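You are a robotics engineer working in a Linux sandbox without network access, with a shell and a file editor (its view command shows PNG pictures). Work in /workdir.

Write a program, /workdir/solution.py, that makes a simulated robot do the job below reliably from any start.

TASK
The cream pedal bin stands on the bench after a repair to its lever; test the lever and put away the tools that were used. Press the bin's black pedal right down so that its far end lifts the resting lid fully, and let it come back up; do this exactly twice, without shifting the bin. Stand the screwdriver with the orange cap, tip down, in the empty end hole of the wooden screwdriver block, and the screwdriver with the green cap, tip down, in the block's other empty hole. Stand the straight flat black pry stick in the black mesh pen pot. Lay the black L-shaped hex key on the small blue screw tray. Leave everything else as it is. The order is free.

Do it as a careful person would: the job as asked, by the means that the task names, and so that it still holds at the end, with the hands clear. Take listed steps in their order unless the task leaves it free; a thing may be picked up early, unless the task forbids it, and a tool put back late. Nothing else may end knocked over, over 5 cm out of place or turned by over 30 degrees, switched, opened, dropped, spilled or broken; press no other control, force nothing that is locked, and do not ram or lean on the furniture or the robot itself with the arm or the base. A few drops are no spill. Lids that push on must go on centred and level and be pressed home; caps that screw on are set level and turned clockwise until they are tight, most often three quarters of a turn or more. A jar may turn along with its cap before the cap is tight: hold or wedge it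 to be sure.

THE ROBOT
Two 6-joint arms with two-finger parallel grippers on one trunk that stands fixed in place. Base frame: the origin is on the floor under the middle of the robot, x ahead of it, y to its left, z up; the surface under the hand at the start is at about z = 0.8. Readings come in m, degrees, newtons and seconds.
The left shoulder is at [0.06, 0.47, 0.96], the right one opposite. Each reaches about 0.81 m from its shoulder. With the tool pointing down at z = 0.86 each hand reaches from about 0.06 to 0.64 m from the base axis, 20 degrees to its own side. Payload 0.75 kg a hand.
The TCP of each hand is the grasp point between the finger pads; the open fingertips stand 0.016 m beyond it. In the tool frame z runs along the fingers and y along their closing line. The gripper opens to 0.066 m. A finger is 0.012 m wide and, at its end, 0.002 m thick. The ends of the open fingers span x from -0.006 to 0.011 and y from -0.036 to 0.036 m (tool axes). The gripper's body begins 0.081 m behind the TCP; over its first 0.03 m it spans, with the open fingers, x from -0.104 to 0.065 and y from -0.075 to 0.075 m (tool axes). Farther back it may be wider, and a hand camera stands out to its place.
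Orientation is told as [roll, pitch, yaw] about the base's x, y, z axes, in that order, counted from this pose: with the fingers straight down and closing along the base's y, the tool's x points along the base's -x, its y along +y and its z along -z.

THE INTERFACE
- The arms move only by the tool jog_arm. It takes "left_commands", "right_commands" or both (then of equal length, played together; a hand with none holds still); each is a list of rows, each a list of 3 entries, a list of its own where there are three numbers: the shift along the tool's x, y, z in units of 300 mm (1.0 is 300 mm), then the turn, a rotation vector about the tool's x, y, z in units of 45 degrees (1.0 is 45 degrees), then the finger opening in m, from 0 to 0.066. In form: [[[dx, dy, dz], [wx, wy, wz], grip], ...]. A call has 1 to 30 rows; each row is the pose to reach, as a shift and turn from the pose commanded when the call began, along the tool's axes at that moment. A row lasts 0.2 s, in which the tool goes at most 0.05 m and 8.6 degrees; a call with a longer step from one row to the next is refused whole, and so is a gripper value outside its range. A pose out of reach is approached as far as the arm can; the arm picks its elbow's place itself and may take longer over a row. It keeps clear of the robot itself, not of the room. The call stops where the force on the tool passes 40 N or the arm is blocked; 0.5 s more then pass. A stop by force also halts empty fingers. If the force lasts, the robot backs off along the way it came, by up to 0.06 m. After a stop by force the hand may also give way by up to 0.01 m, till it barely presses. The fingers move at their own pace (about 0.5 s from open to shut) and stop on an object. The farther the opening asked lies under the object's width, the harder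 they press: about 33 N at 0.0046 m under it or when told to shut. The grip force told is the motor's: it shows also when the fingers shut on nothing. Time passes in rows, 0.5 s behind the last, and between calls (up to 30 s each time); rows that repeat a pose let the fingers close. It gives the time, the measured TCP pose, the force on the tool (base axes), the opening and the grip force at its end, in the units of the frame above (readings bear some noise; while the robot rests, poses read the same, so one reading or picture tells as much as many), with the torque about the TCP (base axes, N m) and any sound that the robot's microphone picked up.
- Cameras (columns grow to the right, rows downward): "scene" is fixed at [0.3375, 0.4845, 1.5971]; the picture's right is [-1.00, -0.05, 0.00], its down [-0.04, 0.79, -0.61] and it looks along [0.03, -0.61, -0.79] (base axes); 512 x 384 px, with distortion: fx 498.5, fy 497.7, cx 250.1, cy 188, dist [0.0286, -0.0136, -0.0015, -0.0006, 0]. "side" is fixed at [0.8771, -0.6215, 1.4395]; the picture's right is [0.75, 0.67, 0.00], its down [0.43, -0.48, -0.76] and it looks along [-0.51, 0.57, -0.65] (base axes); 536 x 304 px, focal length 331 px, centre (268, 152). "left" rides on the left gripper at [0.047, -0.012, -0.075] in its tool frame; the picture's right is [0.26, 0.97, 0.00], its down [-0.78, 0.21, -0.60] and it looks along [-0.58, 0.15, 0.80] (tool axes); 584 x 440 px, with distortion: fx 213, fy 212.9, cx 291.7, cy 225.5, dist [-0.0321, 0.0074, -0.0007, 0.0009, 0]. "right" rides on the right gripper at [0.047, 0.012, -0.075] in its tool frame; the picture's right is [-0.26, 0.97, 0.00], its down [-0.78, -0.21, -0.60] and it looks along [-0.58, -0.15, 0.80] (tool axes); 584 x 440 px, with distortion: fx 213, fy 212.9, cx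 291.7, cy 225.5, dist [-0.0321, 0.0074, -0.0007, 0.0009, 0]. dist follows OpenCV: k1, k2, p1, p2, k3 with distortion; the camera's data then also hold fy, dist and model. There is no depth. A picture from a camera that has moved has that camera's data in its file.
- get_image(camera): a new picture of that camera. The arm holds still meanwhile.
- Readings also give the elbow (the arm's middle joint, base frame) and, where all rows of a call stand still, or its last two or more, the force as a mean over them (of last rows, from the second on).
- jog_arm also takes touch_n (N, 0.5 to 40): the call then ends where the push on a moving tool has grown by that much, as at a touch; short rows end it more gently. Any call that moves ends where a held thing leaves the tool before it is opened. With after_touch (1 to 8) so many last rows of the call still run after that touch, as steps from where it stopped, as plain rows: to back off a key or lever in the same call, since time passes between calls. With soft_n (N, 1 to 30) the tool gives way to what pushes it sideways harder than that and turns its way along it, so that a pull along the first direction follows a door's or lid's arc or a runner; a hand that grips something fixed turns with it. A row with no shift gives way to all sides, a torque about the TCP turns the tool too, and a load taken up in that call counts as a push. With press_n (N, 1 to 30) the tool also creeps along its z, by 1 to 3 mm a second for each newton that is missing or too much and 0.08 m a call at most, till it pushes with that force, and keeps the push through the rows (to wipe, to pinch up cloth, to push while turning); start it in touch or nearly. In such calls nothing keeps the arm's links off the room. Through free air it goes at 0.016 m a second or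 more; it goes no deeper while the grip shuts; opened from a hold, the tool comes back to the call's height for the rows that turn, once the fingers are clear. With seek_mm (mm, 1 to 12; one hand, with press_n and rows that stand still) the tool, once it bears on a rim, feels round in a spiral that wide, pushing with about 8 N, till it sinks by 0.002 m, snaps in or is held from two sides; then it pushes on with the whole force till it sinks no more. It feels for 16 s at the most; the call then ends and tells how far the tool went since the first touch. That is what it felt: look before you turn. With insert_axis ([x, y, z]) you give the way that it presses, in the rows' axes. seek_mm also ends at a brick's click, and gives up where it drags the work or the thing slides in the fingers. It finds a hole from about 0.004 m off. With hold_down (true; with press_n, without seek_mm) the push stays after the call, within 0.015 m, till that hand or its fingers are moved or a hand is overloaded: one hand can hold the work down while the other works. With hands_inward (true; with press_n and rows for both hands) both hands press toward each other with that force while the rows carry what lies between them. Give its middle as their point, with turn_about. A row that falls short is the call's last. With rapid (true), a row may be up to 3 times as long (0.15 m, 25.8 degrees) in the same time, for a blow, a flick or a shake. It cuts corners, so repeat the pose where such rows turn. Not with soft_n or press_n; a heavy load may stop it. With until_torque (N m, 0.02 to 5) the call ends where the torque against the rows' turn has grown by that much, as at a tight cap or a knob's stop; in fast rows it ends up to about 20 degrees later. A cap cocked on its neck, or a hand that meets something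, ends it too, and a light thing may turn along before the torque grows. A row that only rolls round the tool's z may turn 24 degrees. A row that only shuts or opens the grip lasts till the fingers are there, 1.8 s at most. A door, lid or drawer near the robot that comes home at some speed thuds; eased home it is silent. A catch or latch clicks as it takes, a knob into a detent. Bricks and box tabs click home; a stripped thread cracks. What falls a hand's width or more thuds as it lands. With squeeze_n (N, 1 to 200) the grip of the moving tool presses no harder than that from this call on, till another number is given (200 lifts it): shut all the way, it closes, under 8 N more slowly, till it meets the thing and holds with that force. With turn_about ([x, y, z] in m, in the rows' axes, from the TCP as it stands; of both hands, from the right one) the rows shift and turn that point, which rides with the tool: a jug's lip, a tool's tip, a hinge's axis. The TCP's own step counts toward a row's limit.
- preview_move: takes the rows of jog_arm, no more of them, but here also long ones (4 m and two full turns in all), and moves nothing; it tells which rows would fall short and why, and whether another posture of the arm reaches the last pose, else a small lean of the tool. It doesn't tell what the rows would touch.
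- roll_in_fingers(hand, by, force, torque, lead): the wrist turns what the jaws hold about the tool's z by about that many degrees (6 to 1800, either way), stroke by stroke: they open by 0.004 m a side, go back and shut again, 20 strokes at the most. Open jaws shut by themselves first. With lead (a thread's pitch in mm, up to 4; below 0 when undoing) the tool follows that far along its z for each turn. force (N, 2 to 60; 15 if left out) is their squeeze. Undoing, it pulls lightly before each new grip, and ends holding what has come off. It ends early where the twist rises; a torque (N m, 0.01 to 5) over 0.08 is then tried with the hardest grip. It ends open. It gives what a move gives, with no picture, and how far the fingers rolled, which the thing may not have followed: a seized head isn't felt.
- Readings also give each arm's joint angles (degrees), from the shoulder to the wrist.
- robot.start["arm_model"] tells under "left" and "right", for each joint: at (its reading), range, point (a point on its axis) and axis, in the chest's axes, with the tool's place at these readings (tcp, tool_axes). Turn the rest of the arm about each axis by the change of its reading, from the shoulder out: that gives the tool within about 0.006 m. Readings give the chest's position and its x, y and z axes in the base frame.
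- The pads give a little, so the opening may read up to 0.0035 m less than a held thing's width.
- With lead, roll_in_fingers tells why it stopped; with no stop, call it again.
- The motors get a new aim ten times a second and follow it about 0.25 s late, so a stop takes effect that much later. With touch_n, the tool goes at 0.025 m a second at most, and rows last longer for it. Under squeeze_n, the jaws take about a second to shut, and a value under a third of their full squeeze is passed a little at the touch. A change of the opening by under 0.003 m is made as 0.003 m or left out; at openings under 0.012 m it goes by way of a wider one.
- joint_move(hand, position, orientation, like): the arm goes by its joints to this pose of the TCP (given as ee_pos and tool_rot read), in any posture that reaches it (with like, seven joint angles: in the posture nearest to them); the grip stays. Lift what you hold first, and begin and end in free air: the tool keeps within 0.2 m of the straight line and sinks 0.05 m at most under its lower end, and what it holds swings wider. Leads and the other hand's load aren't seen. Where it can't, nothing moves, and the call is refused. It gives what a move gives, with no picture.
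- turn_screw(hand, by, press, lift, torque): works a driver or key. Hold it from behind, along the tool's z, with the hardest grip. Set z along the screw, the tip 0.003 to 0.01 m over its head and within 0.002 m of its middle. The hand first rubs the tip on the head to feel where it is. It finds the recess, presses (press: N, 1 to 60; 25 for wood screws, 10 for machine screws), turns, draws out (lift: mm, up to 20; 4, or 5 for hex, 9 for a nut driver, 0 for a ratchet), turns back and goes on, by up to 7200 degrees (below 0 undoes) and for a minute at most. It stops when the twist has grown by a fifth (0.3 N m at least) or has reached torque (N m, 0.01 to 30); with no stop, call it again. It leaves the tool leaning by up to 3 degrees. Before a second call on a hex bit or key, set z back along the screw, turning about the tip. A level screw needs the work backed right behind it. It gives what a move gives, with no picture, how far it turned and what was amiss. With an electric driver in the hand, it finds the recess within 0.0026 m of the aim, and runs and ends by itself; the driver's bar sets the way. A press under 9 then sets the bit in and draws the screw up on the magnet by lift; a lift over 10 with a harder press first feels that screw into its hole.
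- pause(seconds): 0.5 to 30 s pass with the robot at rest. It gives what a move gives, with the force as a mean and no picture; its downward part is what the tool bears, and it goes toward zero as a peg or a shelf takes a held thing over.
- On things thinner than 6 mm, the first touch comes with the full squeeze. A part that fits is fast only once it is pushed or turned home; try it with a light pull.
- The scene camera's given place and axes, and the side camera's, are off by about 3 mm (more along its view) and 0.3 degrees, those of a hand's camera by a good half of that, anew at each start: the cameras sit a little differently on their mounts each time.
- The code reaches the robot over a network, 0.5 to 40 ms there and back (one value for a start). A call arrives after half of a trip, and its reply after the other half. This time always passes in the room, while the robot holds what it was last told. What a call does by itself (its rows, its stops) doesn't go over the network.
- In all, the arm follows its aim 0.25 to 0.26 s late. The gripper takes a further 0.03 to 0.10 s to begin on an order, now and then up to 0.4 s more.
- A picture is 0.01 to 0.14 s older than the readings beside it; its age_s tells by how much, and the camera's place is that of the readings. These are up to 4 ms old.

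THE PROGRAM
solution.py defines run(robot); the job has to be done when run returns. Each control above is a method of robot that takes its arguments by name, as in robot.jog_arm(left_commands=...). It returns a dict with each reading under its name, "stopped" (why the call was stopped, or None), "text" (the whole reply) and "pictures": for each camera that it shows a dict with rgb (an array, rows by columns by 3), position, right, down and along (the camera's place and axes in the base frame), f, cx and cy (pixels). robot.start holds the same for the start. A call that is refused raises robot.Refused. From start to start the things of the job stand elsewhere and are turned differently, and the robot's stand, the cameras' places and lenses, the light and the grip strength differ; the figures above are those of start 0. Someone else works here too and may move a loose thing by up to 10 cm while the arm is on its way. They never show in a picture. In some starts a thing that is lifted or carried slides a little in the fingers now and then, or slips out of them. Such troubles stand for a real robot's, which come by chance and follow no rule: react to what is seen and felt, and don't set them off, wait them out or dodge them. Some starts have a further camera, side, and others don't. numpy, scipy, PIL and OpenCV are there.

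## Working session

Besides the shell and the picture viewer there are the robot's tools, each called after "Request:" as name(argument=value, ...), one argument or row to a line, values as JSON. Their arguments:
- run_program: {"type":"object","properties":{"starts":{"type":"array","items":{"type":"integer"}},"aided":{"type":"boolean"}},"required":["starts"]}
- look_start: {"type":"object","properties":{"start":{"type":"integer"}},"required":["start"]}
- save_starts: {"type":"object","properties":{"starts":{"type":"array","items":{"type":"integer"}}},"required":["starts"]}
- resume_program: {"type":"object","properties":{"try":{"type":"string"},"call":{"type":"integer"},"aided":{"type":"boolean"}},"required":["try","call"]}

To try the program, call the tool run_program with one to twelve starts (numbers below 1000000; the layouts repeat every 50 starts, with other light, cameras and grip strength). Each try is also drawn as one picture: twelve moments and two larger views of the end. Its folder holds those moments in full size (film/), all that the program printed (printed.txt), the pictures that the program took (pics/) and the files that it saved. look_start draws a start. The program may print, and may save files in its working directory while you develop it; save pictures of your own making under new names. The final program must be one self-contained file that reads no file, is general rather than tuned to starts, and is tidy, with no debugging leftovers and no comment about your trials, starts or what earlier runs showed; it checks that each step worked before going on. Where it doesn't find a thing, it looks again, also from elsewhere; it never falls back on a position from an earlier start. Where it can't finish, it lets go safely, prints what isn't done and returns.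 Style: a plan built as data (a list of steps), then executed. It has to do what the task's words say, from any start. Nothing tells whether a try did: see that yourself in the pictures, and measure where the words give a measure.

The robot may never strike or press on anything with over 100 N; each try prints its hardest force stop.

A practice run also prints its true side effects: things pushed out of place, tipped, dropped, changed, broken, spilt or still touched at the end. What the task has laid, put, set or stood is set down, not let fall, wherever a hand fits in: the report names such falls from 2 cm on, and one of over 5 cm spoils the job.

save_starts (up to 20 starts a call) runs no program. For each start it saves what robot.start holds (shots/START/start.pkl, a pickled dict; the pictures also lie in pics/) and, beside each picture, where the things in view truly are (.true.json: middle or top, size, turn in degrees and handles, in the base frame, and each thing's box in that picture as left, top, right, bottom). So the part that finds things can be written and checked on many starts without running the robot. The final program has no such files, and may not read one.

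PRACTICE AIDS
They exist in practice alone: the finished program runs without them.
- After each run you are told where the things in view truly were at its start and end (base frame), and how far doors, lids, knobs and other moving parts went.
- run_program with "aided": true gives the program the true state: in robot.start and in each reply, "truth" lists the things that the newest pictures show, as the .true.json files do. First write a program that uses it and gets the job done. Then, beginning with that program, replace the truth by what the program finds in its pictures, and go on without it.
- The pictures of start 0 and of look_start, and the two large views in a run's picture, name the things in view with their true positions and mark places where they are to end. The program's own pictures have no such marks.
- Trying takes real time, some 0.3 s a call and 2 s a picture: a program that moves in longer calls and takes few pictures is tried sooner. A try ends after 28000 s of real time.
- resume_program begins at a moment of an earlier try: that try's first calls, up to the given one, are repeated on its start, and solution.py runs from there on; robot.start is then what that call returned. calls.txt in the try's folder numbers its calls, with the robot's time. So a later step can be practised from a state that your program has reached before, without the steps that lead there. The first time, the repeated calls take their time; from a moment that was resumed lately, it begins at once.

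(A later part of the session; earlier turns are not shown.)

```bash
cd /workdir; cat dev/src/d_motion.py
```

```text
# ---------------------------------------------------------------- planning and moving

PLATFORM = Part(None, 0.42, 1.22, [0.5, 0.85], 0.01, shift(-0.035, 0, 0))
TURRETS = np.array([[*SHOULDER[side] - down * Z, 0.08] for side in SIDES for down in (0, 0.07)])
FINGERS = slice(0, 2 * len(FINGER_BALLS))
PALM = slice(FINGERS.stop, FINGERS.stop + len(HAND_BALLS))
LINKS = slice(PALM.stop, None)
STIFFNESS = np.array([6, 6, 9, 3, 3, 3])                      # of the joints, in N m a degree
SLACK = np.array([0.3, 2.2, 0.8, 0.6, 0.9, 0.4]) * DEG        # what friction takes of a turn back
LEAST_LAG = np.array([-0.3, -0.5, -0.6, -0.9, -0.7, -0.8]) * DEG     # reading less command
MOST_LAG = np.array([0.3, 2.2, 0.9, 0.9, 0.7, 0.8]) * DEG


def other_side(side):
    return SIDES[1 - SIDES.index(side)]


def between(start, end, share):
    """The pose a share of the way along the straight line between two poses."""
    pose = turn(share * rotation_vector(end @ inverse(start))) @ start
    pose[:3, 3] = start[:3, 3] + share * (end - start)[:3, 3]
    return pose


class Planner:
    """Finds postures and ways for one arm that keep it clear of everything else."""

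    def __init__(self, world, side):
        self.world, self.hand = world, world.hands[side]

    def room(self, postures, opening, load=None, touched=None):
        """The least distance to spare, beyond the margins, in each of several postures.

        A load is a thing and its pose in the tool frame.  Fingers and load stay well above the
        bench unless a thing is named that they work on there, with the other arm parked.
        """
        balls = np.array([self.hand.balls(q, opening) for q in postures])
        margins = np.zeros(balls.shape[1])
        margins[FINGERS], margins[PALM], margins[LINKS] = 0.001, 0.008, 0.015
        selves = [(ball_distance(palm[:, :3], np.vstack([links - [0, 0, 0, 0.022], TURRETS]))
                   - palm[:, 3]).min()
                  for palm, links in zip(balls[:, :PALM.stop - 3], balls[:, LINKS.start + 1:])]
        free = np.zeros(balls.shape[:2], bool)
        free[:, FINGERS] = balls[:, FINGERS, 2] < BENCH + 0.06
        if load:
            held = np.vstack([part.balls() for part in load[0].shape.parts])
            carried = np.tile(held, (len(postures), 1, 1))
            carried[..., :3] = [carry(self.hand.pose(q) @ load[1], held[:, :3]) for q in postures]
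            balls, margins = np.concatenate([balls, carried], 1), np.pad(margins, (0, len(held)))
            free = np.pad(free, ((0, 0), (0, len(held))), constant_values=True)
        points = balls[..., :3]
        gaps = [points[..., 2] - BENCH + (free if touched else -0.035),
                PLATFORM.distance(carry(inverse(PLATFORM.at), points)) - 0.01]
        if not touched:
            other = self.world.hands[other_side(self.hand.side)]
            gaps.append(ball_distance(points, other.balls()) - 0.02)
        for thing in self.world.known():
            if not (load and thing is load[0]):
                gaps.append(thing.distance(points) + (free if thing is touched else 0))
        room = (np.min(gaps, 0) - balls[..., 3] - margins).min(1)
        return np.minimum(room, 3 * np.array(selves))

    def costs(self, tools, rise, opening, touched, load=None):
        """How awkward it is to come straight down to each pose; infinite where it can't be."""
        costs = np.full(len(tools), np.inf)
        for k, tool in enumerate(tools):
            if joint_room(self.hand.posture(tool)) > 0:
                postures = [self.hand.posture(shift(up * Z) @ tool) for up in (0, rise / 3, rise)]
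                if min(map(joint_room, postures)) > 0:
                    room = self.room(postures, opening, load, touched).min()
                    if room > 0:
                        costs[k] = max(map(self.strain, postures)) + 2 * np.exp(-room / 0.006)
        return costs

    def strain(self, posture):
        """A cost for postures near the joints' limits or near full stretch."""
        return (np.square(np.maximum(0, 1 - joint_room(posture) / (20 * DEG)))
                + np.square(np.maximum(0, 1 - (posture[2] - JOINT_LOW[2]) / (35 * DEG))))

    def route(self, goal, opening, load):
        """Postures that lead from the present one to a goal through free air."""
        def room(postures):
            return self.room(postures, opening, load)

        def is_clear(a, b):
            postures = line(a, b, int(np.abs(a - b).max() / (2.5 * DEG)) + 2)
            places = np.array([self.hand.pose(q)[:3, 3] for q in postures])
            leeway = spare - 0.002 + 0.15 * np.linalg.norm(places[:, None] - end_places, axis=2)
            return (room(postures) >= np.minimum(0.025, leeway.min(1))).all()

        ends = [self.hand.read, goal]
        spare, end_places = room(ends), np.array([self.hand.pose(q)[:3, 3] for q in ends])
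        nodes = ends + [self.hand.posture(shift(offset) @ self.hand.pose(q))
                        for q in ends for back in (0, 0.08) for up in (0.05, 0.14)
                        for offset in [up * Z - back * heading(q[0])]]
        random = self.world.random
        for share in random.uniform(0, 1, 60):
            nodes.append(ends[0] + share * (goal - ends[0])
                         + random.normal([0, -15, 0, 0, 0, 0], [20, 15, 15, 15, 15, 15]) * DEG)
        nodes = np.array(ends + [q for q in nodes[2:] if joint_room(q) > 0])
        nodes = nodes[np.r_[True, True, room(nodes[2:]) > np.minimum(0.025, spare.min() + 0.005)]]
        costs = np.linalg.norm((nodes[:, None] - nodes) * [3, 3, 2, 1, 1, 0.5], axis=2) + 0.2
        checked = set()
        while True:
            previous = dijkstra(costs, indices=1, return_predecessors=True)[1]
            if previous[0] < 0:
                raise Trouble("there is no free way for the arm")
            way = [0]
            while way[-1] != 1:
                way.append(previous[way[-1]])
            for a, b in zip(way, way[1:]):
                if (a, b) not in checked and not is_clear(nodes[a], nodes[b]):
                    costs[a, b] = costs[b, a] = 0
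                    break
                checked.add((a, b))
            else:
                return nodes[way[1:]]

    def aiming(self, eye, target, roll=0.0):
        """The tool's pose at which its camera, at eye, has a target beside the fingers."""
        mount = self.world.cameras[self.hand.side].local_pose()[:3, 3]
        return aimed(eye, target - eye, -X) @ turn(Z * roll) @ turn(Y * 9 * DEG) @ shift(-mount)

    def viewpoints(self, thing, points, load, across):
        """Postures from which the hand's camera sees points on or near a thing, the best first.

        With across, the line of sight should be square to that direction.
        """
        view, middle = self.world.first_views[self.hand.side], points.mean(0)
        mount, rated = view.camera.local_pose(), []
        for distance, elevation, azimuth, roll in itertools.product(
                (0.2, 0.28, 0.36), (80, 60, 42, 25), range(5, 360, 20), range(0, 360, 45)):
            sight = -heading(azimuth * DEG, elevation * DEG)
            tool = self.aiming(middle - distance * sight, middle, roll * DEG)
            posture = self.hand.posture(tool)
            if joint_room(posture) > 0:
                framed = view.shows(view.project(points, tool @ mount)[0])
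                cost = (2 * distance + 0.3 * self.strain(posture)
                        + 0.05 * np.abs(posture - self.hand.read).sum())
                if across is not None:
                    cost += 1.5 * (sight @ across) ** 2 + 0.7 * sight[2] ** 2
                eye = carry(tool, mount[:3, 3])
                rated.append((cost - 3 * framed.mean(), cost, posture, framed, eye))
        good = []
        for _, cost, posture, framed, eye in sorted(rated, key=lambda entry: entry[0])[:400]:
            if len(good) < 30 and self.room([posture], OPEN, load)[0] > 0.02:
                seen = framed & ~self.world.hidden(points, eye, thing, False, self.hand)
                good.append((cost - 3 * seen.mean(), posture, eye))
        chosen = []
        for _, posture, eye in sorted(good, key=lambda entry: entry[0]):
            if all(np.linalg.norm(eye - other) > 0.09 for _, other in chosen):
                chosen.append((posture, eye))
        return [posture for posture, _ in chosen]


class Arm:
    """Moves one arm.  Its joints are soft and trail their command by their friction."""

    def __init__(self, robot, world, side):
        self.robot, self.world, self.side = robot, world, side
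        self.hand, self.planner = world.hands[side], Planner(world, side)
        self.sent, self.grip = self.hand.read - MOST_LAG * [0, 0.25, 0, 0, 0, 0], OPEN

    def load(self):
        for thing in self.world.known():
            if thing.parent is self.hand:
                return thing, thing.local_pose()
        return None

    def play(self, postures, speed=1.0, rest=0):
        """Command a run of postures; speed 1 is about 0.2 m a second."""
        poses = []
        for a, b in zip([self.sent, *postures], postures):
            fine = [chain(self.side, q)[0] for q in line(a, b, 9)]
            rate = max(max(np.linalg.norm((q - p)[:3, 3]) / 0.04,
                           np.linalg.norm(rotation_vector(inverse(p) @ q)) / (7.5 * DEG))
                       for p, q in zip(fine, fine[1:]))
            count = int(max(8 * rate, np.abs(a - b).max() / (9 * DEG)) / speed) + 1
            poses += list(line(a, b, count + 1)[1:])
        poses += [poses[-1]] * rest
        for first in range(0, len(poses), 20):
            origin = inverse(chain(self.side, self.sent)[0])
            steps = [origin @ chain(self.side, q)[0] for q in poses[first:first + 20]]
            rows = [[(step[:3, 3] / 0.3).tolist(), (rotation_vector(step) / (45 * DEG)).tolist(),
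                     float(self.grip)] for step in steps]
            reply = self.robot.jog_arm(**{self.side + "_commands": rows})
            self.world.note(reply)
            self.sent = poses[first + len(rows) - 1]
            self.force = np.array(reply[self.side + "_ft_force"])  # DEBUG
            if reply["stopped"]:
                self.sent = self.hand.read
                raise Trouble(f"the {self.side} arm stopped: {reply['stopped']}")

    def set_grip(self, opening):
        self.grip = opening
        self.play([self.sent], rest=4)

    def lag_toward(self, posture):
        """How far the joints will trail their command on the way to a posture."""
        reach = np.linalg.norm((carry(self.hand.pose(), -0.1 * Z) - SHOULDER[self.side])[:2])
        onward = np.array([-0.13, -0.3, -0.2, -0.08, -0.1, -0.15]) * DEG
        back = np.array([0.13, max(0.5, 3.6 * reach - 0.35), 0.15, 0.08, 0.15, 0.15]) * DEG
        lag, change = self.hand.read - self.sent, posture - self.hand.read
        return np.select([change > 0.04 * DEG, change < -0.04 * DEG],
                         [np.minimum(lag, onward), np.maximum(lag, back)], lag)

    def travel(self, posture, opening=OPEN):
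        """Go to a posture by a planned way; empty fingers open toward the end of it."""
        grip = self.grip if self.load() else opening
        if np.abs(posture - self.hand.read).max() < 0.03 and grip == self.grip:
            return
        way = list(self.planner.route(posture, max(grip, self.hand.opening), self.load()))
        self.grip = grip
        last = ([self.hand.read] + way)[-2]
        rising = posture[1] < last[1]
        way[-1] = posture - np.array([0, 1.0 if rising else -0.4, 0, 0, 0, 0]) * DEG
        brake = way[-1] + (last - way[-1]) * min(0.5, 3 * DEG / np.abs(last - way[-1]).max())
        self.play(way[:-1] + [brake, (brake + 2 * way[-1]) / 3, way[-1]], rest=2)
        self.sent = self.hand.read - np.clip(self.hand.read - self.sent, LEAST_LAG, MOST_LAG)
        if np.abs(posture - self.hand.read).max() > 5 * DEG:
            raise Trouble(f"the {self.side} arm fell short")

    def glide(self, tool, speed=0.3):
        """Go straight to a true pose of the tool."""
        start = self.hand.pose()
        count = int(np.linalg.norm((tool - start)[:3, 3]) / 0.02) + 1
        postures = [self.hand.posture(between(start, tool, (k + 1) / count)) for k in range(count)]
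        if min(joint_room(q) for q in postures) < -6 * DEG:
            raise Trouble(f"the {self.side} arm can't reach there")
        lag = self.lag_toward(postures[-1])
        if np.linalg.norm((tool - start)[:3, 3]) > 0.005:
            postures.insert(0, self.hand.read)
        self.play([q - lag for q in postures], speed)

    def settle(self, tool, point, within):
        """Bring a point that rides with the tool to its place in a pose, from above.

        Each joint arrives turning the way it will turn on when the tool sinks farther, so that
        its friction doesn't swerve the tool then.
        """
        up = self.hand.posture(shift(0.01 * Z) @ tool) - self.hand.posture(tool)
        back = np.where(up > 0.02 * DEG, 1, -1) * (np.maximum(np.abs(up), 0.3 * DEG) + SLACK)
        back[1] = -abs(back[1])
        for _ in range(6):
            lead = carry(self.hand.pose(self.sent), point) - carry(self.hand.pose(), point)
            goal = self.hand.posture(shift(lead) @ tool)
            self.play([goal + back], 0.3)
            self.play([goal], 0.15)
            miss = carry(tool, point) - carry(self.hand.pose(), point)
            print("      settle", np.round(miss * 1000, 1), np.round((self.hand.read - self.sent) / DEG, 2))  # DEBUG
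            if np.linalg.norm(miss[:2]) < within and abs(miss[2]) < 0.004:
                return

    def descent(self, point, step):
        """From a settled pose, sink step by step, and straight although a push bends the arm.

        Yields how far a point of the tool has sunk, and how far it trails its command.
        """
        start, sent = carry(self.hand.pose(), point), self.hand.pose(self.sent)
        _, pivots, axes = chain(self.side, self.hand.read)
        levers = np.cross(axes, start - pivots)
        give = levers.T @ (levers[:, 2] / STIFFNESS)
        sideways, trail = give / give[2] - Z, 0.0
        for depth in itertools.count(step, step):
            self.play([self.hand.posture(shift(-depth * Z - max(trail, 0) * sideways) @ sent)])
            sunk = (start - carry(self.hand.pose(), point))[2]
            trail = depth - sunk
            print("      low", np.round((carry(self.hand.pose(), point) - start) * 1000, 1), "trail %.1f" % (1000 * trail), self.force)  # DEBUG
            yield sunk, trail

    def lower(self, tool, point, beyond, step=0.003):
        """Sink until something bears the hand, or to a little beyond a pose; then stop pushing.

        Gives the height of a point of the tool over its place in that pose.
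        """
        height, trails = (carry(self.hand.pose(), point) - carry(tool, point))[2], [0.0, 0.0]
        for sunk, trail in self.descent(point, step):
            if trail - trails[-2] > 0.004 or trail > 0.012:
                eased = shift((trail - 0.001) * Z) @ self.hand.pose(self.sent)
                self.play([self.hand.posture(eased)])
                return height - sunk
            if sunk > height + beyond:
                return height - sunk
            trails.append(trail)

    def rise(self):
        """Lift the hand straight out of wherever it is."""
        height = min(BENCH + 0.2 - self.hand.pose()[2, 3], 0.06)
        tool = shift(height * Z) @ self.hand.pose()
        if height > 0.005 and joint_room(self.hand.posture(tool)) > -5 * DEG:
            self.glide(tool)

    def park(self):
        """Get out of the other arm's way, unless the hand holds something."""
        place = SHOULDER[self.side] + [0.2, 0, 0.14]
        if not self.load():
            self.travel(self.hand.posture(aimed(place, -Z, -X)))
```

```bash
cd /workdir; cat dev/src/e_job.py
```

```text
# ---------------------------------------------------------------- looking and handling

# For a look over the bench: the hand, the y of its camera, and the x and y that it aims at.
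OUTLOOKS = [("right", -0.13, 0.33, -0.13), ("right", -0.16, 0.53, -0.08),
            ("right", -0.36, 0.40, -0.36), ("left", 0.10, 0.33, 0.08),
            ("left", 0.14, 0.50, 0.14), ("left", 0.28, 0.38, 0.28),
            ("left", 0.42, 0.42, 0.44), ("left", -0.02, 0.42, -0.02),
            ("right", -0.02, 0.27, 0.0), ("right", -0.26, 0.30, -0.26),
            ("right", -0.30, 0.56, -0.28), ("right", -0.50, 0.42, -0.52)]
FIRST_OUTLOOKS = 6
TALL = ("bin", "block", "pen pot")
PICK_RISE = 0.07         # how far over a thing the hand stops for a look
PICK_PLAY = 0.012        # how much wider than the thing the fingers come down
RELEASE_PLAY = 0.008
EMPTY = 0.0015           # the opening under which the fingers hold nothing
GRIPPED = np.array([2 * DEG, 4 * DEG, 1.5 * DEG, 0.003, 0.0006, 0.002])      # in the tool frame
SLID = np.array([0.3 * DEG, 4 * DEG, 0.3 * DEG, 0.003, 0.0001, 0.002])


def has_moved(thing, expected):
    """Whether a thing has been lost from sight or is well off the pose that was planned with."""
    pose = thing.pose()
    return (not thing.likeness or np.linalg.norm((pose - expected)[:3, 3]) > 0.015
            or np.linalg.norm(rotation_vector(pose @ inverse(expected))) > 12 * DEG)


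class Job:
    """Both arms and the cameras, and what the steps of the plan have in common."""

    def __init__(self, robot):
        self.robot, self.world = robot, World()
        self.world.note(robot.start)
        self.things = self.world.things
        self.arms = {side: Arm(robot, self.world, side) for side in SIDES}
        self.latest = None                   # the newest view of a hand's camera
        self.lay = self.taken_at = None      # the poses of thing and tool at the last pick
        robot.attach(self)  # DEBUG
        for side in SIDES:
            self.world.see(self.world.view(side, robot.start["pictures"][side]))

    def view(self, camera):
        return self.world.view(camera, self.robot.get_image(camera=camera)["pictures"][camera])

    def look(self, arm):
        """Take a picture with a hand's camera; gives the things that it shows."""
        self.latest = self.view(arm.side)
        return self.world.see(self.latest)

    def other(self, arm):
        return self.arms[other_side(arm.side)]

    def look_out(self, side, eye_y, *target):
        """Look over a part of the bench, if that hand is free and can get there."""
        arm = self.arms[side]
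        tool = arm.planner.aiming(np.array([0.25, eye_y, 1.13]), np.array([*target, BENCH]))
        posture = arm.hand.posture(tool)
        if not arm.load() and joint_room(posture) > 0:
            self.other(arm).park()
            if arm.planner.room([posture], OPEN)[0] > 0:
                arm.travel(posture)
                self.look(arm)

    def find(self, *needed):
        """Look round for the things that are needed or tall, where their place isn't known."""
        for thing in [*needed, *map(self.things.get, TALL)]:
            outlooks = OUTLOOKS[::-1] if thing.base is None else sorted(
                OUTLOOKS, key=lambda outlook: np.linalg.norm(outlook[2:] - thing.pose()[:2, 3]))
            for outlook in outlooks:
                if not thing.likeness:
                    self.look_out(*outlook)
            if not thing.likeness and thing in needed:
                raise Trouble(f"the {thing.name} was not found")

    def inspect(self, arm, thing, points, across=None):
        """Look at points by a thing from one viewpoint after another; yields what is seen."""
        for posture in arm.planner.viewpoints(thing, points, arm.load(), across)[:3]:
            arm.travel(posture)
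            yield self.look(arm)

    def is_at_hand(self, arm, thing, expected):
        """Whether a close look shows a thing about where it was expected."""
        if thing not in self.look(arm):
            thing.disbelieve()
        return not has_moved(thing, expected)

    def take(self, arm, thing, grasp, widths):
        """Pick a thing up with the tool at a pose in its frame; gives whether it was there."""
        expected, opening = thing.pose(), widths[1] + PICK_PLAY
        arm.travel(arm.hand.posture(shift(PICK_RISE * Z) @ expected @ grasp))
        thing.loosen(NUDGED)
        if not self.is_at_hand(arm, thing, expected):
            return False
        arm.glide(shift(0.03 * Z) @ thing.pose() @ grasp)
        if not self.is_at_hand(arm, thing, expected):
            return False
        tool = thing.pose() @ grasp
        if arm.planner.room([arm.hand.posture(tool)], opening, touched=thing)[0] < -0.003:
            return False
        arm.set_grip(opening)
        arm.settle(shift(0.018 * Z) @ tool, FINGERTIP, 0.0012)
        height = arm.lower(tool, FINGERTIP, 0.005)
        if height > 0.007:
            raise Trouble(f"the fingers did not reach the bench beside the {thing.name}")
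        self.lay, self.taken_at = thing.pose(), arm.hand.pose()
        thing.put(inverse(grasp), GRIPPED, arm.hand)
        arm.set_grip(0.0)
        print("   grip", arm.hand.opening, "height %.1f" % (1000 * height))  # DEBUG
        if not widths[0] < arm.hand.opening < widths[1]:
            self.let_go(arm, thing)
            raise Trouble(f"the fingers did not close on the {thing.name}")
        arm.glide(shift(0.03 * Z) @ arm.hand.pose())
        self.check_hold(arm, thing)
        return True

    def check_hold(self, arm, thing):
        """See how a thing lies in the fingers by now; gives all the things that are seen."""
        if arm.hand.opening < EMPTY:
            raise Trouble(f"the {thing.name} has left the fingers")
        thing.loosen(SLID)
        return self.look(arm)

    def let_go(self, arm, thing, home=None):
        """Open the fingers a little and draw them away; but for a home, the thing is lost."""
        pose = thing.pose()
        if home:
            thing.put(inverse(home.pose()) @ pose, spread(3, 3, 0.003, 0.002), home)
            home.loosen(NUDGED / 4)
        else:
            thing.put(shift((pose - self.lay)[:2, 3], 0) @ self.lay, NUDGED)
            thing.likeness = 0.0
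        arm.set_grip(min(arm.hand.opening + RELEASE_PLAY, OPEN))
        arm.glide(arm.hand.pose() @ shift(-0.035 * Z))

    def free_hands(self):
        """Lay back what a hand still holds, and lift the hands clear."""
        for arm in self.arms.values():
            if arm.load():
                arm.set_grip(0.0)
                if arm.hand.opening > EMPTY:
                    arm.rise()
                    self.other(arm).park()
                    arm.travel(arm.hand.posture(shift(PICK_RISE * Z) @ self.taken_at))
                    arm.settle(shift(0.04 * Z) @ self.taken_at, FINGERTIP, 0.004)
                    arm.lower(self.taken_at, FINGERTIP, 0.005)
                self.let_go(arm, arm.load()[0])
            arm.rise()
```

```bash
cd /workdir; cat dev/src/f_steps.py
```

```text
# ---------------------------------------------------------------- the kinds of steps

@dataclass
class Step:
    words: str
    done = False
    failures = 0

    def varied(self, job, costs):
        """Costs with some chance added, so that a choice that failed isn't simply repeated."""
        return costs + job.world.random.uniform(0, 0.3 * self.failures, len(costs))


class Survey(Step):
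    def do(self, job):
        for outlook in OUTLOOKS[:FIRST_OUTLOOKS]:
            job.look_out(*outlook)
        self.done = True


class Park(Step):
    def do(self, job):
        for arm in job.arms.values():
            arm.park()
        self.done = True


class PressPedal(Step):
    """Press the pedal right down with shut fingers, and let it come up again."""

    def best_press(self, job, pedal_bin):
        """The arm, and the tool's pose in the bin's frame at which it just touches the pedal."""
        presses, dislikes = [], []
        for aside, azimuth, tilt, roll in itertools.product(
                (0, -0.028, 0.028), range(-80, 81, 20), range(10, 51, 10), range(0, 360, 90)):
            along = heading(azimuth * DEG, (tilt - 90) * DEG)
            presses.append(aimed([-0.006, aside, PEDAL_TOP], along, -Z) @ turn(Z * roll * DEG)
                           @ shift(-FINGERTIP))
            dislikes.append(15 * abs(aside) + abs(azimuth) / 150 + tilt / 60 + roll % 180 / 200)
        tools = [pedal_bin.pose() @ shift(-PEDAL_TRAVEL * Z) @ press for press in presses]
        costs = np.array([self.varied(job, dislikes)
                          + arm.planner.costs(tools, PEDAL_TRAVEL + PICK_RISE, 0, pedal_bin)
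                          for arm in job.arms.values()])
        if np.isinf(costs.min()):
            raise Trouble("no hand can get at the pedal")
        side, best = np.unravel_index(np.argmin(costs), costs.shape)
        print("   press cost %.2f" % costs.min(), SIDES[side], np.round(presses[best][:3, 2], 2), np.round(presses[best][:3, 0], 2), np.round(carry(presses[best], FINGERTIP), 3))  # DEBUG
        return job.arms[SIDES[side]], presses[best]

    def push(self, arm, tool):
        """Push until the pedal has gone its whole way and yields no farther."""
        depths = [(carry(tool, FINGERTIP) - carry(arm.hand.pose(), FINGERTIP))[2]] * 3
        for sunk, trail in arm.descent(FINGERTIP, 0.003):
            depths.append(depths[0] + sunk)
            self.done |= depths[-1] > PEDAL_TRAVEL - 0.01 and trail > 0.006
            if (self.done and depths[-1] - depths[-4] < 0.002 or trail > 0.045
                    or depths[-1] > PEDAL_TRAVEL + 0.01):
                return

    def do(self, job):
        pedal_bin = job.things["bin"]
        job.find(pedal_bin)
        arm, press = self.best_press(job, pedal_bin)
        job.other(arm).park()
        expected = pedal_bin.pose()
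        arm.travel(arm.hand.posture(shift(PICK_RISE * Z) @ expected @ press))
        if not job.is_at_hand(arm, pedal_bin, expected):
            raise Trouble("the pedal is not where it was seen")
        arm.set_grip(0.0)
        tool = pedal_bin.pose() @ press
        arm.settle(shift(0.018 * Z) @ tool, FINGERTIP, 0.002)
        job.look(arm)
        if has_moved(pedal_bin, expected):
            raise Trouble("the bin has been moved")
        fixed = [name for name in job.robot.start["pictures"] if name not in SIDES]  # DEBUG
        [job.view(name) for name in fixed]  # DEBUG
        self.push(arm, tool)
        [job.view(name) for name in fixed]  # DEBUG
        arm.glide(shift(0.03 * Z) @ tool, 0.1)
        if not self.done:
            raise Trouble("the pedal was not felt to go right down")
        arm.glide(shift(PICK_RISE * Z) @ tool)
        if pedal_bin not in job.look(arm):
            raise Trouble("the pedal was not seen to come back up")


@dataclass
class PutAway(Step):
    """Take a slim tool from the bench and set it down in or on its home.

    Each kind of tool tells:
    holds      where along its x it may be gripped, which way the fingers lean there, and a cost
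    leans      those leans in degrees, each with a cost
    rolls      the leans to the side that are allowed
    blind      a cost for having the hand's camera on the side that the fingers lean to
    widths     the least and the greatest opening of the fingers on it
    mouth      how far it sinks into its home
    aim        how well it has to be lined up over that
    leeway     how far over its goal it may come to rest
    lead()     its point that is lined up
    spots()    its poses in the home's frame, each with a cost
    """
    thing: str
    home: str
    clearance = 0.025        # over the home's mouth while it is lined up
    stride = 0.003           # of the steps by which it sinks
    offsets = (0, 0, 0, 0)   # from the goal, for one attempt after another, as complex numbers

    def grasps(self, thing):
        """Poses of the tool, in the thing's frame, with a fingertip on the bench; and costs."""
        pose = thing.pose()
        half = (self.widths[1] + PICK_PLAY) / 2
        corners = np.vstack([FINGER[0][:2] + half * Y, FINGER[0][:2] - half * Y])
        for (place, sense, first), (lean, second), roll, flip in itertools.product(
                self.holds, self.leans, self.rolls, (-1, 1)):
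            axis = unit(pose[:3, 0] * [1, 1, 0]) * sense
            tool = (shift(carry(pose, place * X)) @ turn(axis * roll * DEG)
                    @ aimed(np.zeros(3), axis * np.tan(lean * DEG) - Z, axis * flip)
                    @ shift(-FINGERTIP[0] * X))
            tool = tool @ shift((BENCH - carry(tool, corners)[:, 2].min()) / tool[2, 2] * Z)
            yield inverse(pose) @ tool, first + second + abs(roll) / 20 + self.blind * (flip > 0)

    def best_spot(self, job, arm, thing, held, home):
        """The cost and the pose, in the home's frame, of the handiest way to set it down."""
        spots, dislikes = zip(*self.spots(held))
        tools = [home.pose() @ spot @ inverse(held) for spot in spots]
        costs = self.varied(job, dislikes) + arm.planner.costs(
            tools, self.mouth + 0.03, self.widths[1] + RELEASE_PLAY, home, (thing, held))
        return costs.min(), spots[np.argmin(costs)]

    def best_grasp(self, job, thing, home):
        grasps, dislikes = zip(*self.grasps(thing))
        options, best = [], (np.inf,)
        for arm in job.arms.values():
            costs = self.varied(job, dislikes) + arm.planner.costs(
                [thing.pose() @ grasp for grasp in grasps], PICK_RISE,
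                self.widths[1] + PICK_PLAY, thing)
            options += [(cost, arm, grasp) for cost, grasp in zip(costs, grasps)]
        for cost, arm, grasp in sorted(options, key=lambda option: option[0]):
            if cost < best[0]:
                cost += self.best_spot(job, arm, thing, inverse(grasp), home)[0]
                best = min(best, (cost, arm, grasp), key=lambda option: option[0])
        if np.isinf(best[0]):
            raise Trouble(f"no hand can get at the {thing.name}")
        print("   grasp cost %.2f" % best[0], best[1].side, np.round(best[2][:3, 2], 2), np.round(best[2][:3, 0], 2), np.round(best[2][:3, 3], 3))  # DEBUG
        return best[1:]

    def pick_up(self, job, thing, home):
        for _ in range(4):
            job.find(home, thing)
            arm, grasp = self.best_grasp(job, thing, home)
            job.other(arm).park()
            if job.take(arm, thing, grasp, self.widths):
                return arm
            arm.rise()
        raise Trouble(f"the {thing.name} is not where it was seen")

    def prepare(self, job, arm, home):
        """Find out what else has to be known about the home."""

    def miss(self, thing, home, spot):
        """The way from the thing's leading point to that point's goal."""
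        return carry(home.pose() @ spot - thing.pose(), self.lead(thing.local_pose()))

    def ask_other_hand(self, job, arm, thing, home, shown):
        """Unless it is sure where the thing is over its home, look at both from the side."""
        lead, other = self.lead(thing.local_pose()), job.other(arm)
        points = carry(thing.pose(), [lead, np.zeros(3)])
        points = np.vstack([points, points[0] - self.clearance * Z])
        sights = job.inspect(other, thing, points, arm.hand.pose()[:3, 2])
        for seen in itertools.chain([set()], sights):
            shown |= seen
            print("   doubt %.1f" % (1000 * job.world.doubt(thing, lead, home)), thing in shown, home in shown)  # DEBUG
            if {thing, home} <= shown and job.world.doubt(thing, lead, home) < self.aim:
                break
        other.park()

    def line_up(self, job, arm, thing, home, spot):
        """Carry the thing to just over a spot; gives whether it and its home are seen there."""
        def goal(height):
            return shift(height * Z) @ home.pose() @ spot @ inverse(thing.local_pose())

        expected, shown, over = home.pose(), set(), self.mouth + self.clearance
        behind = shift(-0.1 * goal(0)[:2, 2], 0.015) @ goal(over)
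        posture = arm.hand.posture(behind)
        if joint_room(posture) > 0 and arm.planner.room([posture], 0.014, arm.load())[0] > 0:
            arm.travel(posture)
            shown = job.check_hold(arm, thing)
        if has_moved(home, expected):
            return False
        arm.travel(arm.hand.posture(goal(over + 0.015)))
        for again in range(4):
            lead = carry(thing.local_pose(), self.lead(thing.local_pose()))
            arm.settle(goal(over), lead, 0.6 * self.aim)
            shown |= job.check_hold(arm, thing)
            if not again:
                self.ask_other_hand(job, arm, thing, home, shown)
            print("   miss", np.round(1000 * self.miss(thing, home, spot), 1))  # DEBUG
            if has_moved(home, expected) or not {thing, home} <= shown:
                return False
            if np.linalg.norm(self.miss(thing, home, spot)[:2]) < self.aim:
                break
        return True

    def bring(self, job, arm, thing, home, offset):
        """Carry the thing to its home and lower it there; gives whether it has got in."""
        job.find(home)
        job.other(arm).park()
        self.prepare(job, arm, home)
        cost, spot = self.best_spot(job, arm, thing, thing.local_pose(), home)
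        print("   spot cost %.2f" % cost)  # DEBUG
        if np.isinf(cost):
            raise Trouble(f"the hand can't bring the {thing.name} to the {home.name}")
        spot = shift(offset.real, offset.imag, 0) @ spot
        if not self.line_up(job, arm, thing, home, spot):
            return False
        held = thing.local_pose()
        arm.lower(home.pose() @ spot @ inverse(held), carry(held, self.lead(held)), 0.012,
                  self.stride)
        job.check_hold(arm, thing)
        print("   rest", np.round(1000 * self.miss(thing, home, spot), 1))  # DEBUG
        return -self.miss(thing, home, spot)[2] < self.leeway

    def confirm(self, job, arm, thing, home):
        """See that the thing has stayed in its home, or at least doesn't lie beside it."""
        sights = job.inspect(arm, thing, carry(thing.pose(), line(-0.04 * X, 0.04 * X, 3)))
        for shown in itertools.chain([job.look(arm)], sights):
            print("   after", thing in shown, np.round(thing.local_pose()[:3, 3], 4), np.round(thing.local_pose()[:3, 0], 2))  # DEBUG
            if thing in shown:
                return
            thing.likeness = SURE
            if job.world.search(job.latest, thing):
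                self.done = False
                raise Trouble(f"the {thing.name} did not stay in its place")

    def do(self, job):
        thing, home = job.things[self.thing], job.things[self.home]
        arm = self.pick_up(job, thing, home)
        for offset in self.offsets:
            if self.bring(job, arm, thing, home, offset):
                break
            arm.rise()
        else:
            raise Trouble(f"the {thing.name} could not be set down in its place")
        self.done = True
        job.let_go(arm, thing, home)
        arm.set_grip(OPEN)
        self.confirm(job, arm, thing, home)


@dataclass
class StandDriver(PutAway):
    hole: int
    holds = ((0.03, 1, 0.0), (0.02, 1, 0.1), (0.042, 1, 0.1))
    leans = ((30, 0.0), (18, 0.2), (5, 0.5))
    rolls = (0, -14, 14)
    blind = 0.8
    widths = (0.0105, 0.0145)
    mouth, clearance = HOLE_DEPTH, 0.012
    aim, leeway = 0.0012, 0.007
    offsets = (0, 0, 0.003j, -0.003j, 0.003, -0.003)

    def lead(self, held):
        return DRIVER_TIP

    def spots(self, held):
        for spin in range(0, 360, 10):
            yield stood_in(self.hole) @ turn(X * spin * DEG), 0.0


class StandStick(PutAway):
    holds = tuple((sense * back, -sense, cost) for sense in (1, -1)
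                  for back, cost in ((0.052, 0.0), (0.045, 0.2)))
    leans = ((0, 0.0), (12, 0.1), (24, 0.5))
    rolls = (0,)
    blind = 0.5
    widths = (0.003, 0.0075)
    mouth, stride = POT_HEIGHT, 0.005
    aim, leeway = 0.004, 0.025

    def lead(self, held):
        """The end that is farther from the fingers."""
        return -np.sign(inverse(held)[0, 3]) * STICK_END

    def spots(self, held):
        foot = self.lead(held)
        fingers = inverse(held)[:3, 2]
        upright = inverse(aimed(foot, -foot, fingers))
        for azimuth, lean in itertools.product(range(0, 360, 15), (24, 14)):
            offset = 0.022 - POT_HEIGHT * np.tan(lean * DEG)
            yield (turn(Z * azimuth * DEG) @ shift(offset, 0, POT_FLOOR) @ turn(Y * lean * DEG)
                   @ upright, (24 - lean) / 50)


class LayKey(PutAway):
    holds = ((0.012, 1, 0.0), (0.0, 1, 0.1), (0.024, 1, 0.1), (-0.015, 1, 0.4))
    leans = ((0, 0.0), (-14, 0.4), (14, 0.4))
    rolls = (0,)
    blind = 0.0
    widths = (0.002, 0.0065)
    mouth = 0.006
    aim, leeway = 0.002, 0.008
    half = 1                 # the side of the tray that is empty

    def lead(self, held):
        return np.zeros(3)

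    def prepare(self, job, arm, home):
        """Tell the tray's empty half from the one that holds the screws."""
        grid = np.mgrid[-0.062:0.0621:0.001, 0.006:0.0431:0.001, TRAY_FLOOR:1].reshape(3, -1).T
        corners = [(x, y, 0) for x in (-0.07, 0, 0.07) for y in (-0.05, 0, 0.05)]
        for _ in range(2):
            job.find(home)
            for shown in job.inspect(arm, home, carry(home.pose(), corners)):
                if home in shown:
                    view, clutter = job.latest, {}
                    for half in (1, -1):
                        pixels = view.project(carry(home.pose(), grid * [1, half, 1]))[0]
                        blue = view.lookup(view.tints["blue"], pixels[view.shows(pixels)])
                        clutter[half] = np.sum(blue < 0.6 * np.median(blue))
                    print("   clutter", clutter)  # DEBUG
                    self.half = min(clutter, key=clutter.get)
                    return
        raise Trouble("the screw tray could not be seen")

    def spots(self, held):
        lying = SHAPES[self.thing].rests[int(held[2, 2] > 0)]
        slant = turn(-Z * np.arctan2(0.033, 0.092)) @ shift(-0.0014, -0.0012, 0)
        for way in (0, np.pi):
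            yield (shift(0, self.half * 0.025, TRAY_FLOOR - BENCH) @ turn(Z * way) @ lying @ slant,
                   0.0)


# ---------------------------------------------------------------- the job

TRIES = 6


def make_plan():
    return [
        Survey("look over the bench"),
        PressPedal("press the pedal the first time"),
        PressPedal("press the pedal the second time"),
        LayKey("lay the hex key on the screw tray", "hex key", "screw tray"),
        StandDriver("stand the green screwdriver in the inner hole", "green driver", "block", 1),
        StandDriver("stand the orange screwdriver in the end hole", "orange driver", "block", 0),
        StandStick("stand the pry stick in the pen pot", "pry stick", "pen pot"),
        Park("take the hands clear"),
    ]


def run(robot):
    """Work through the plan; a step that fails is tried again before the last one."""
    job, plan = Job(robot), make_plan()
    queue = list(plan)
    while queue:
        step = queue.pop(0)
        try:
            print("==", step.words)  # DEBUG
            job.free_hands()
            step.do(job)
        except (Trouble, robot.Refused) as trouble:
            print(f"Trouble while trying to {step.words}: {trouble}.")
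            step.failures += 1
            if not step.done and step.failures < TRIES:
                queue.insert(-1, step)
    for step in plan:
        if not step.done:
            print(f"Not done: {step.words}.")
```

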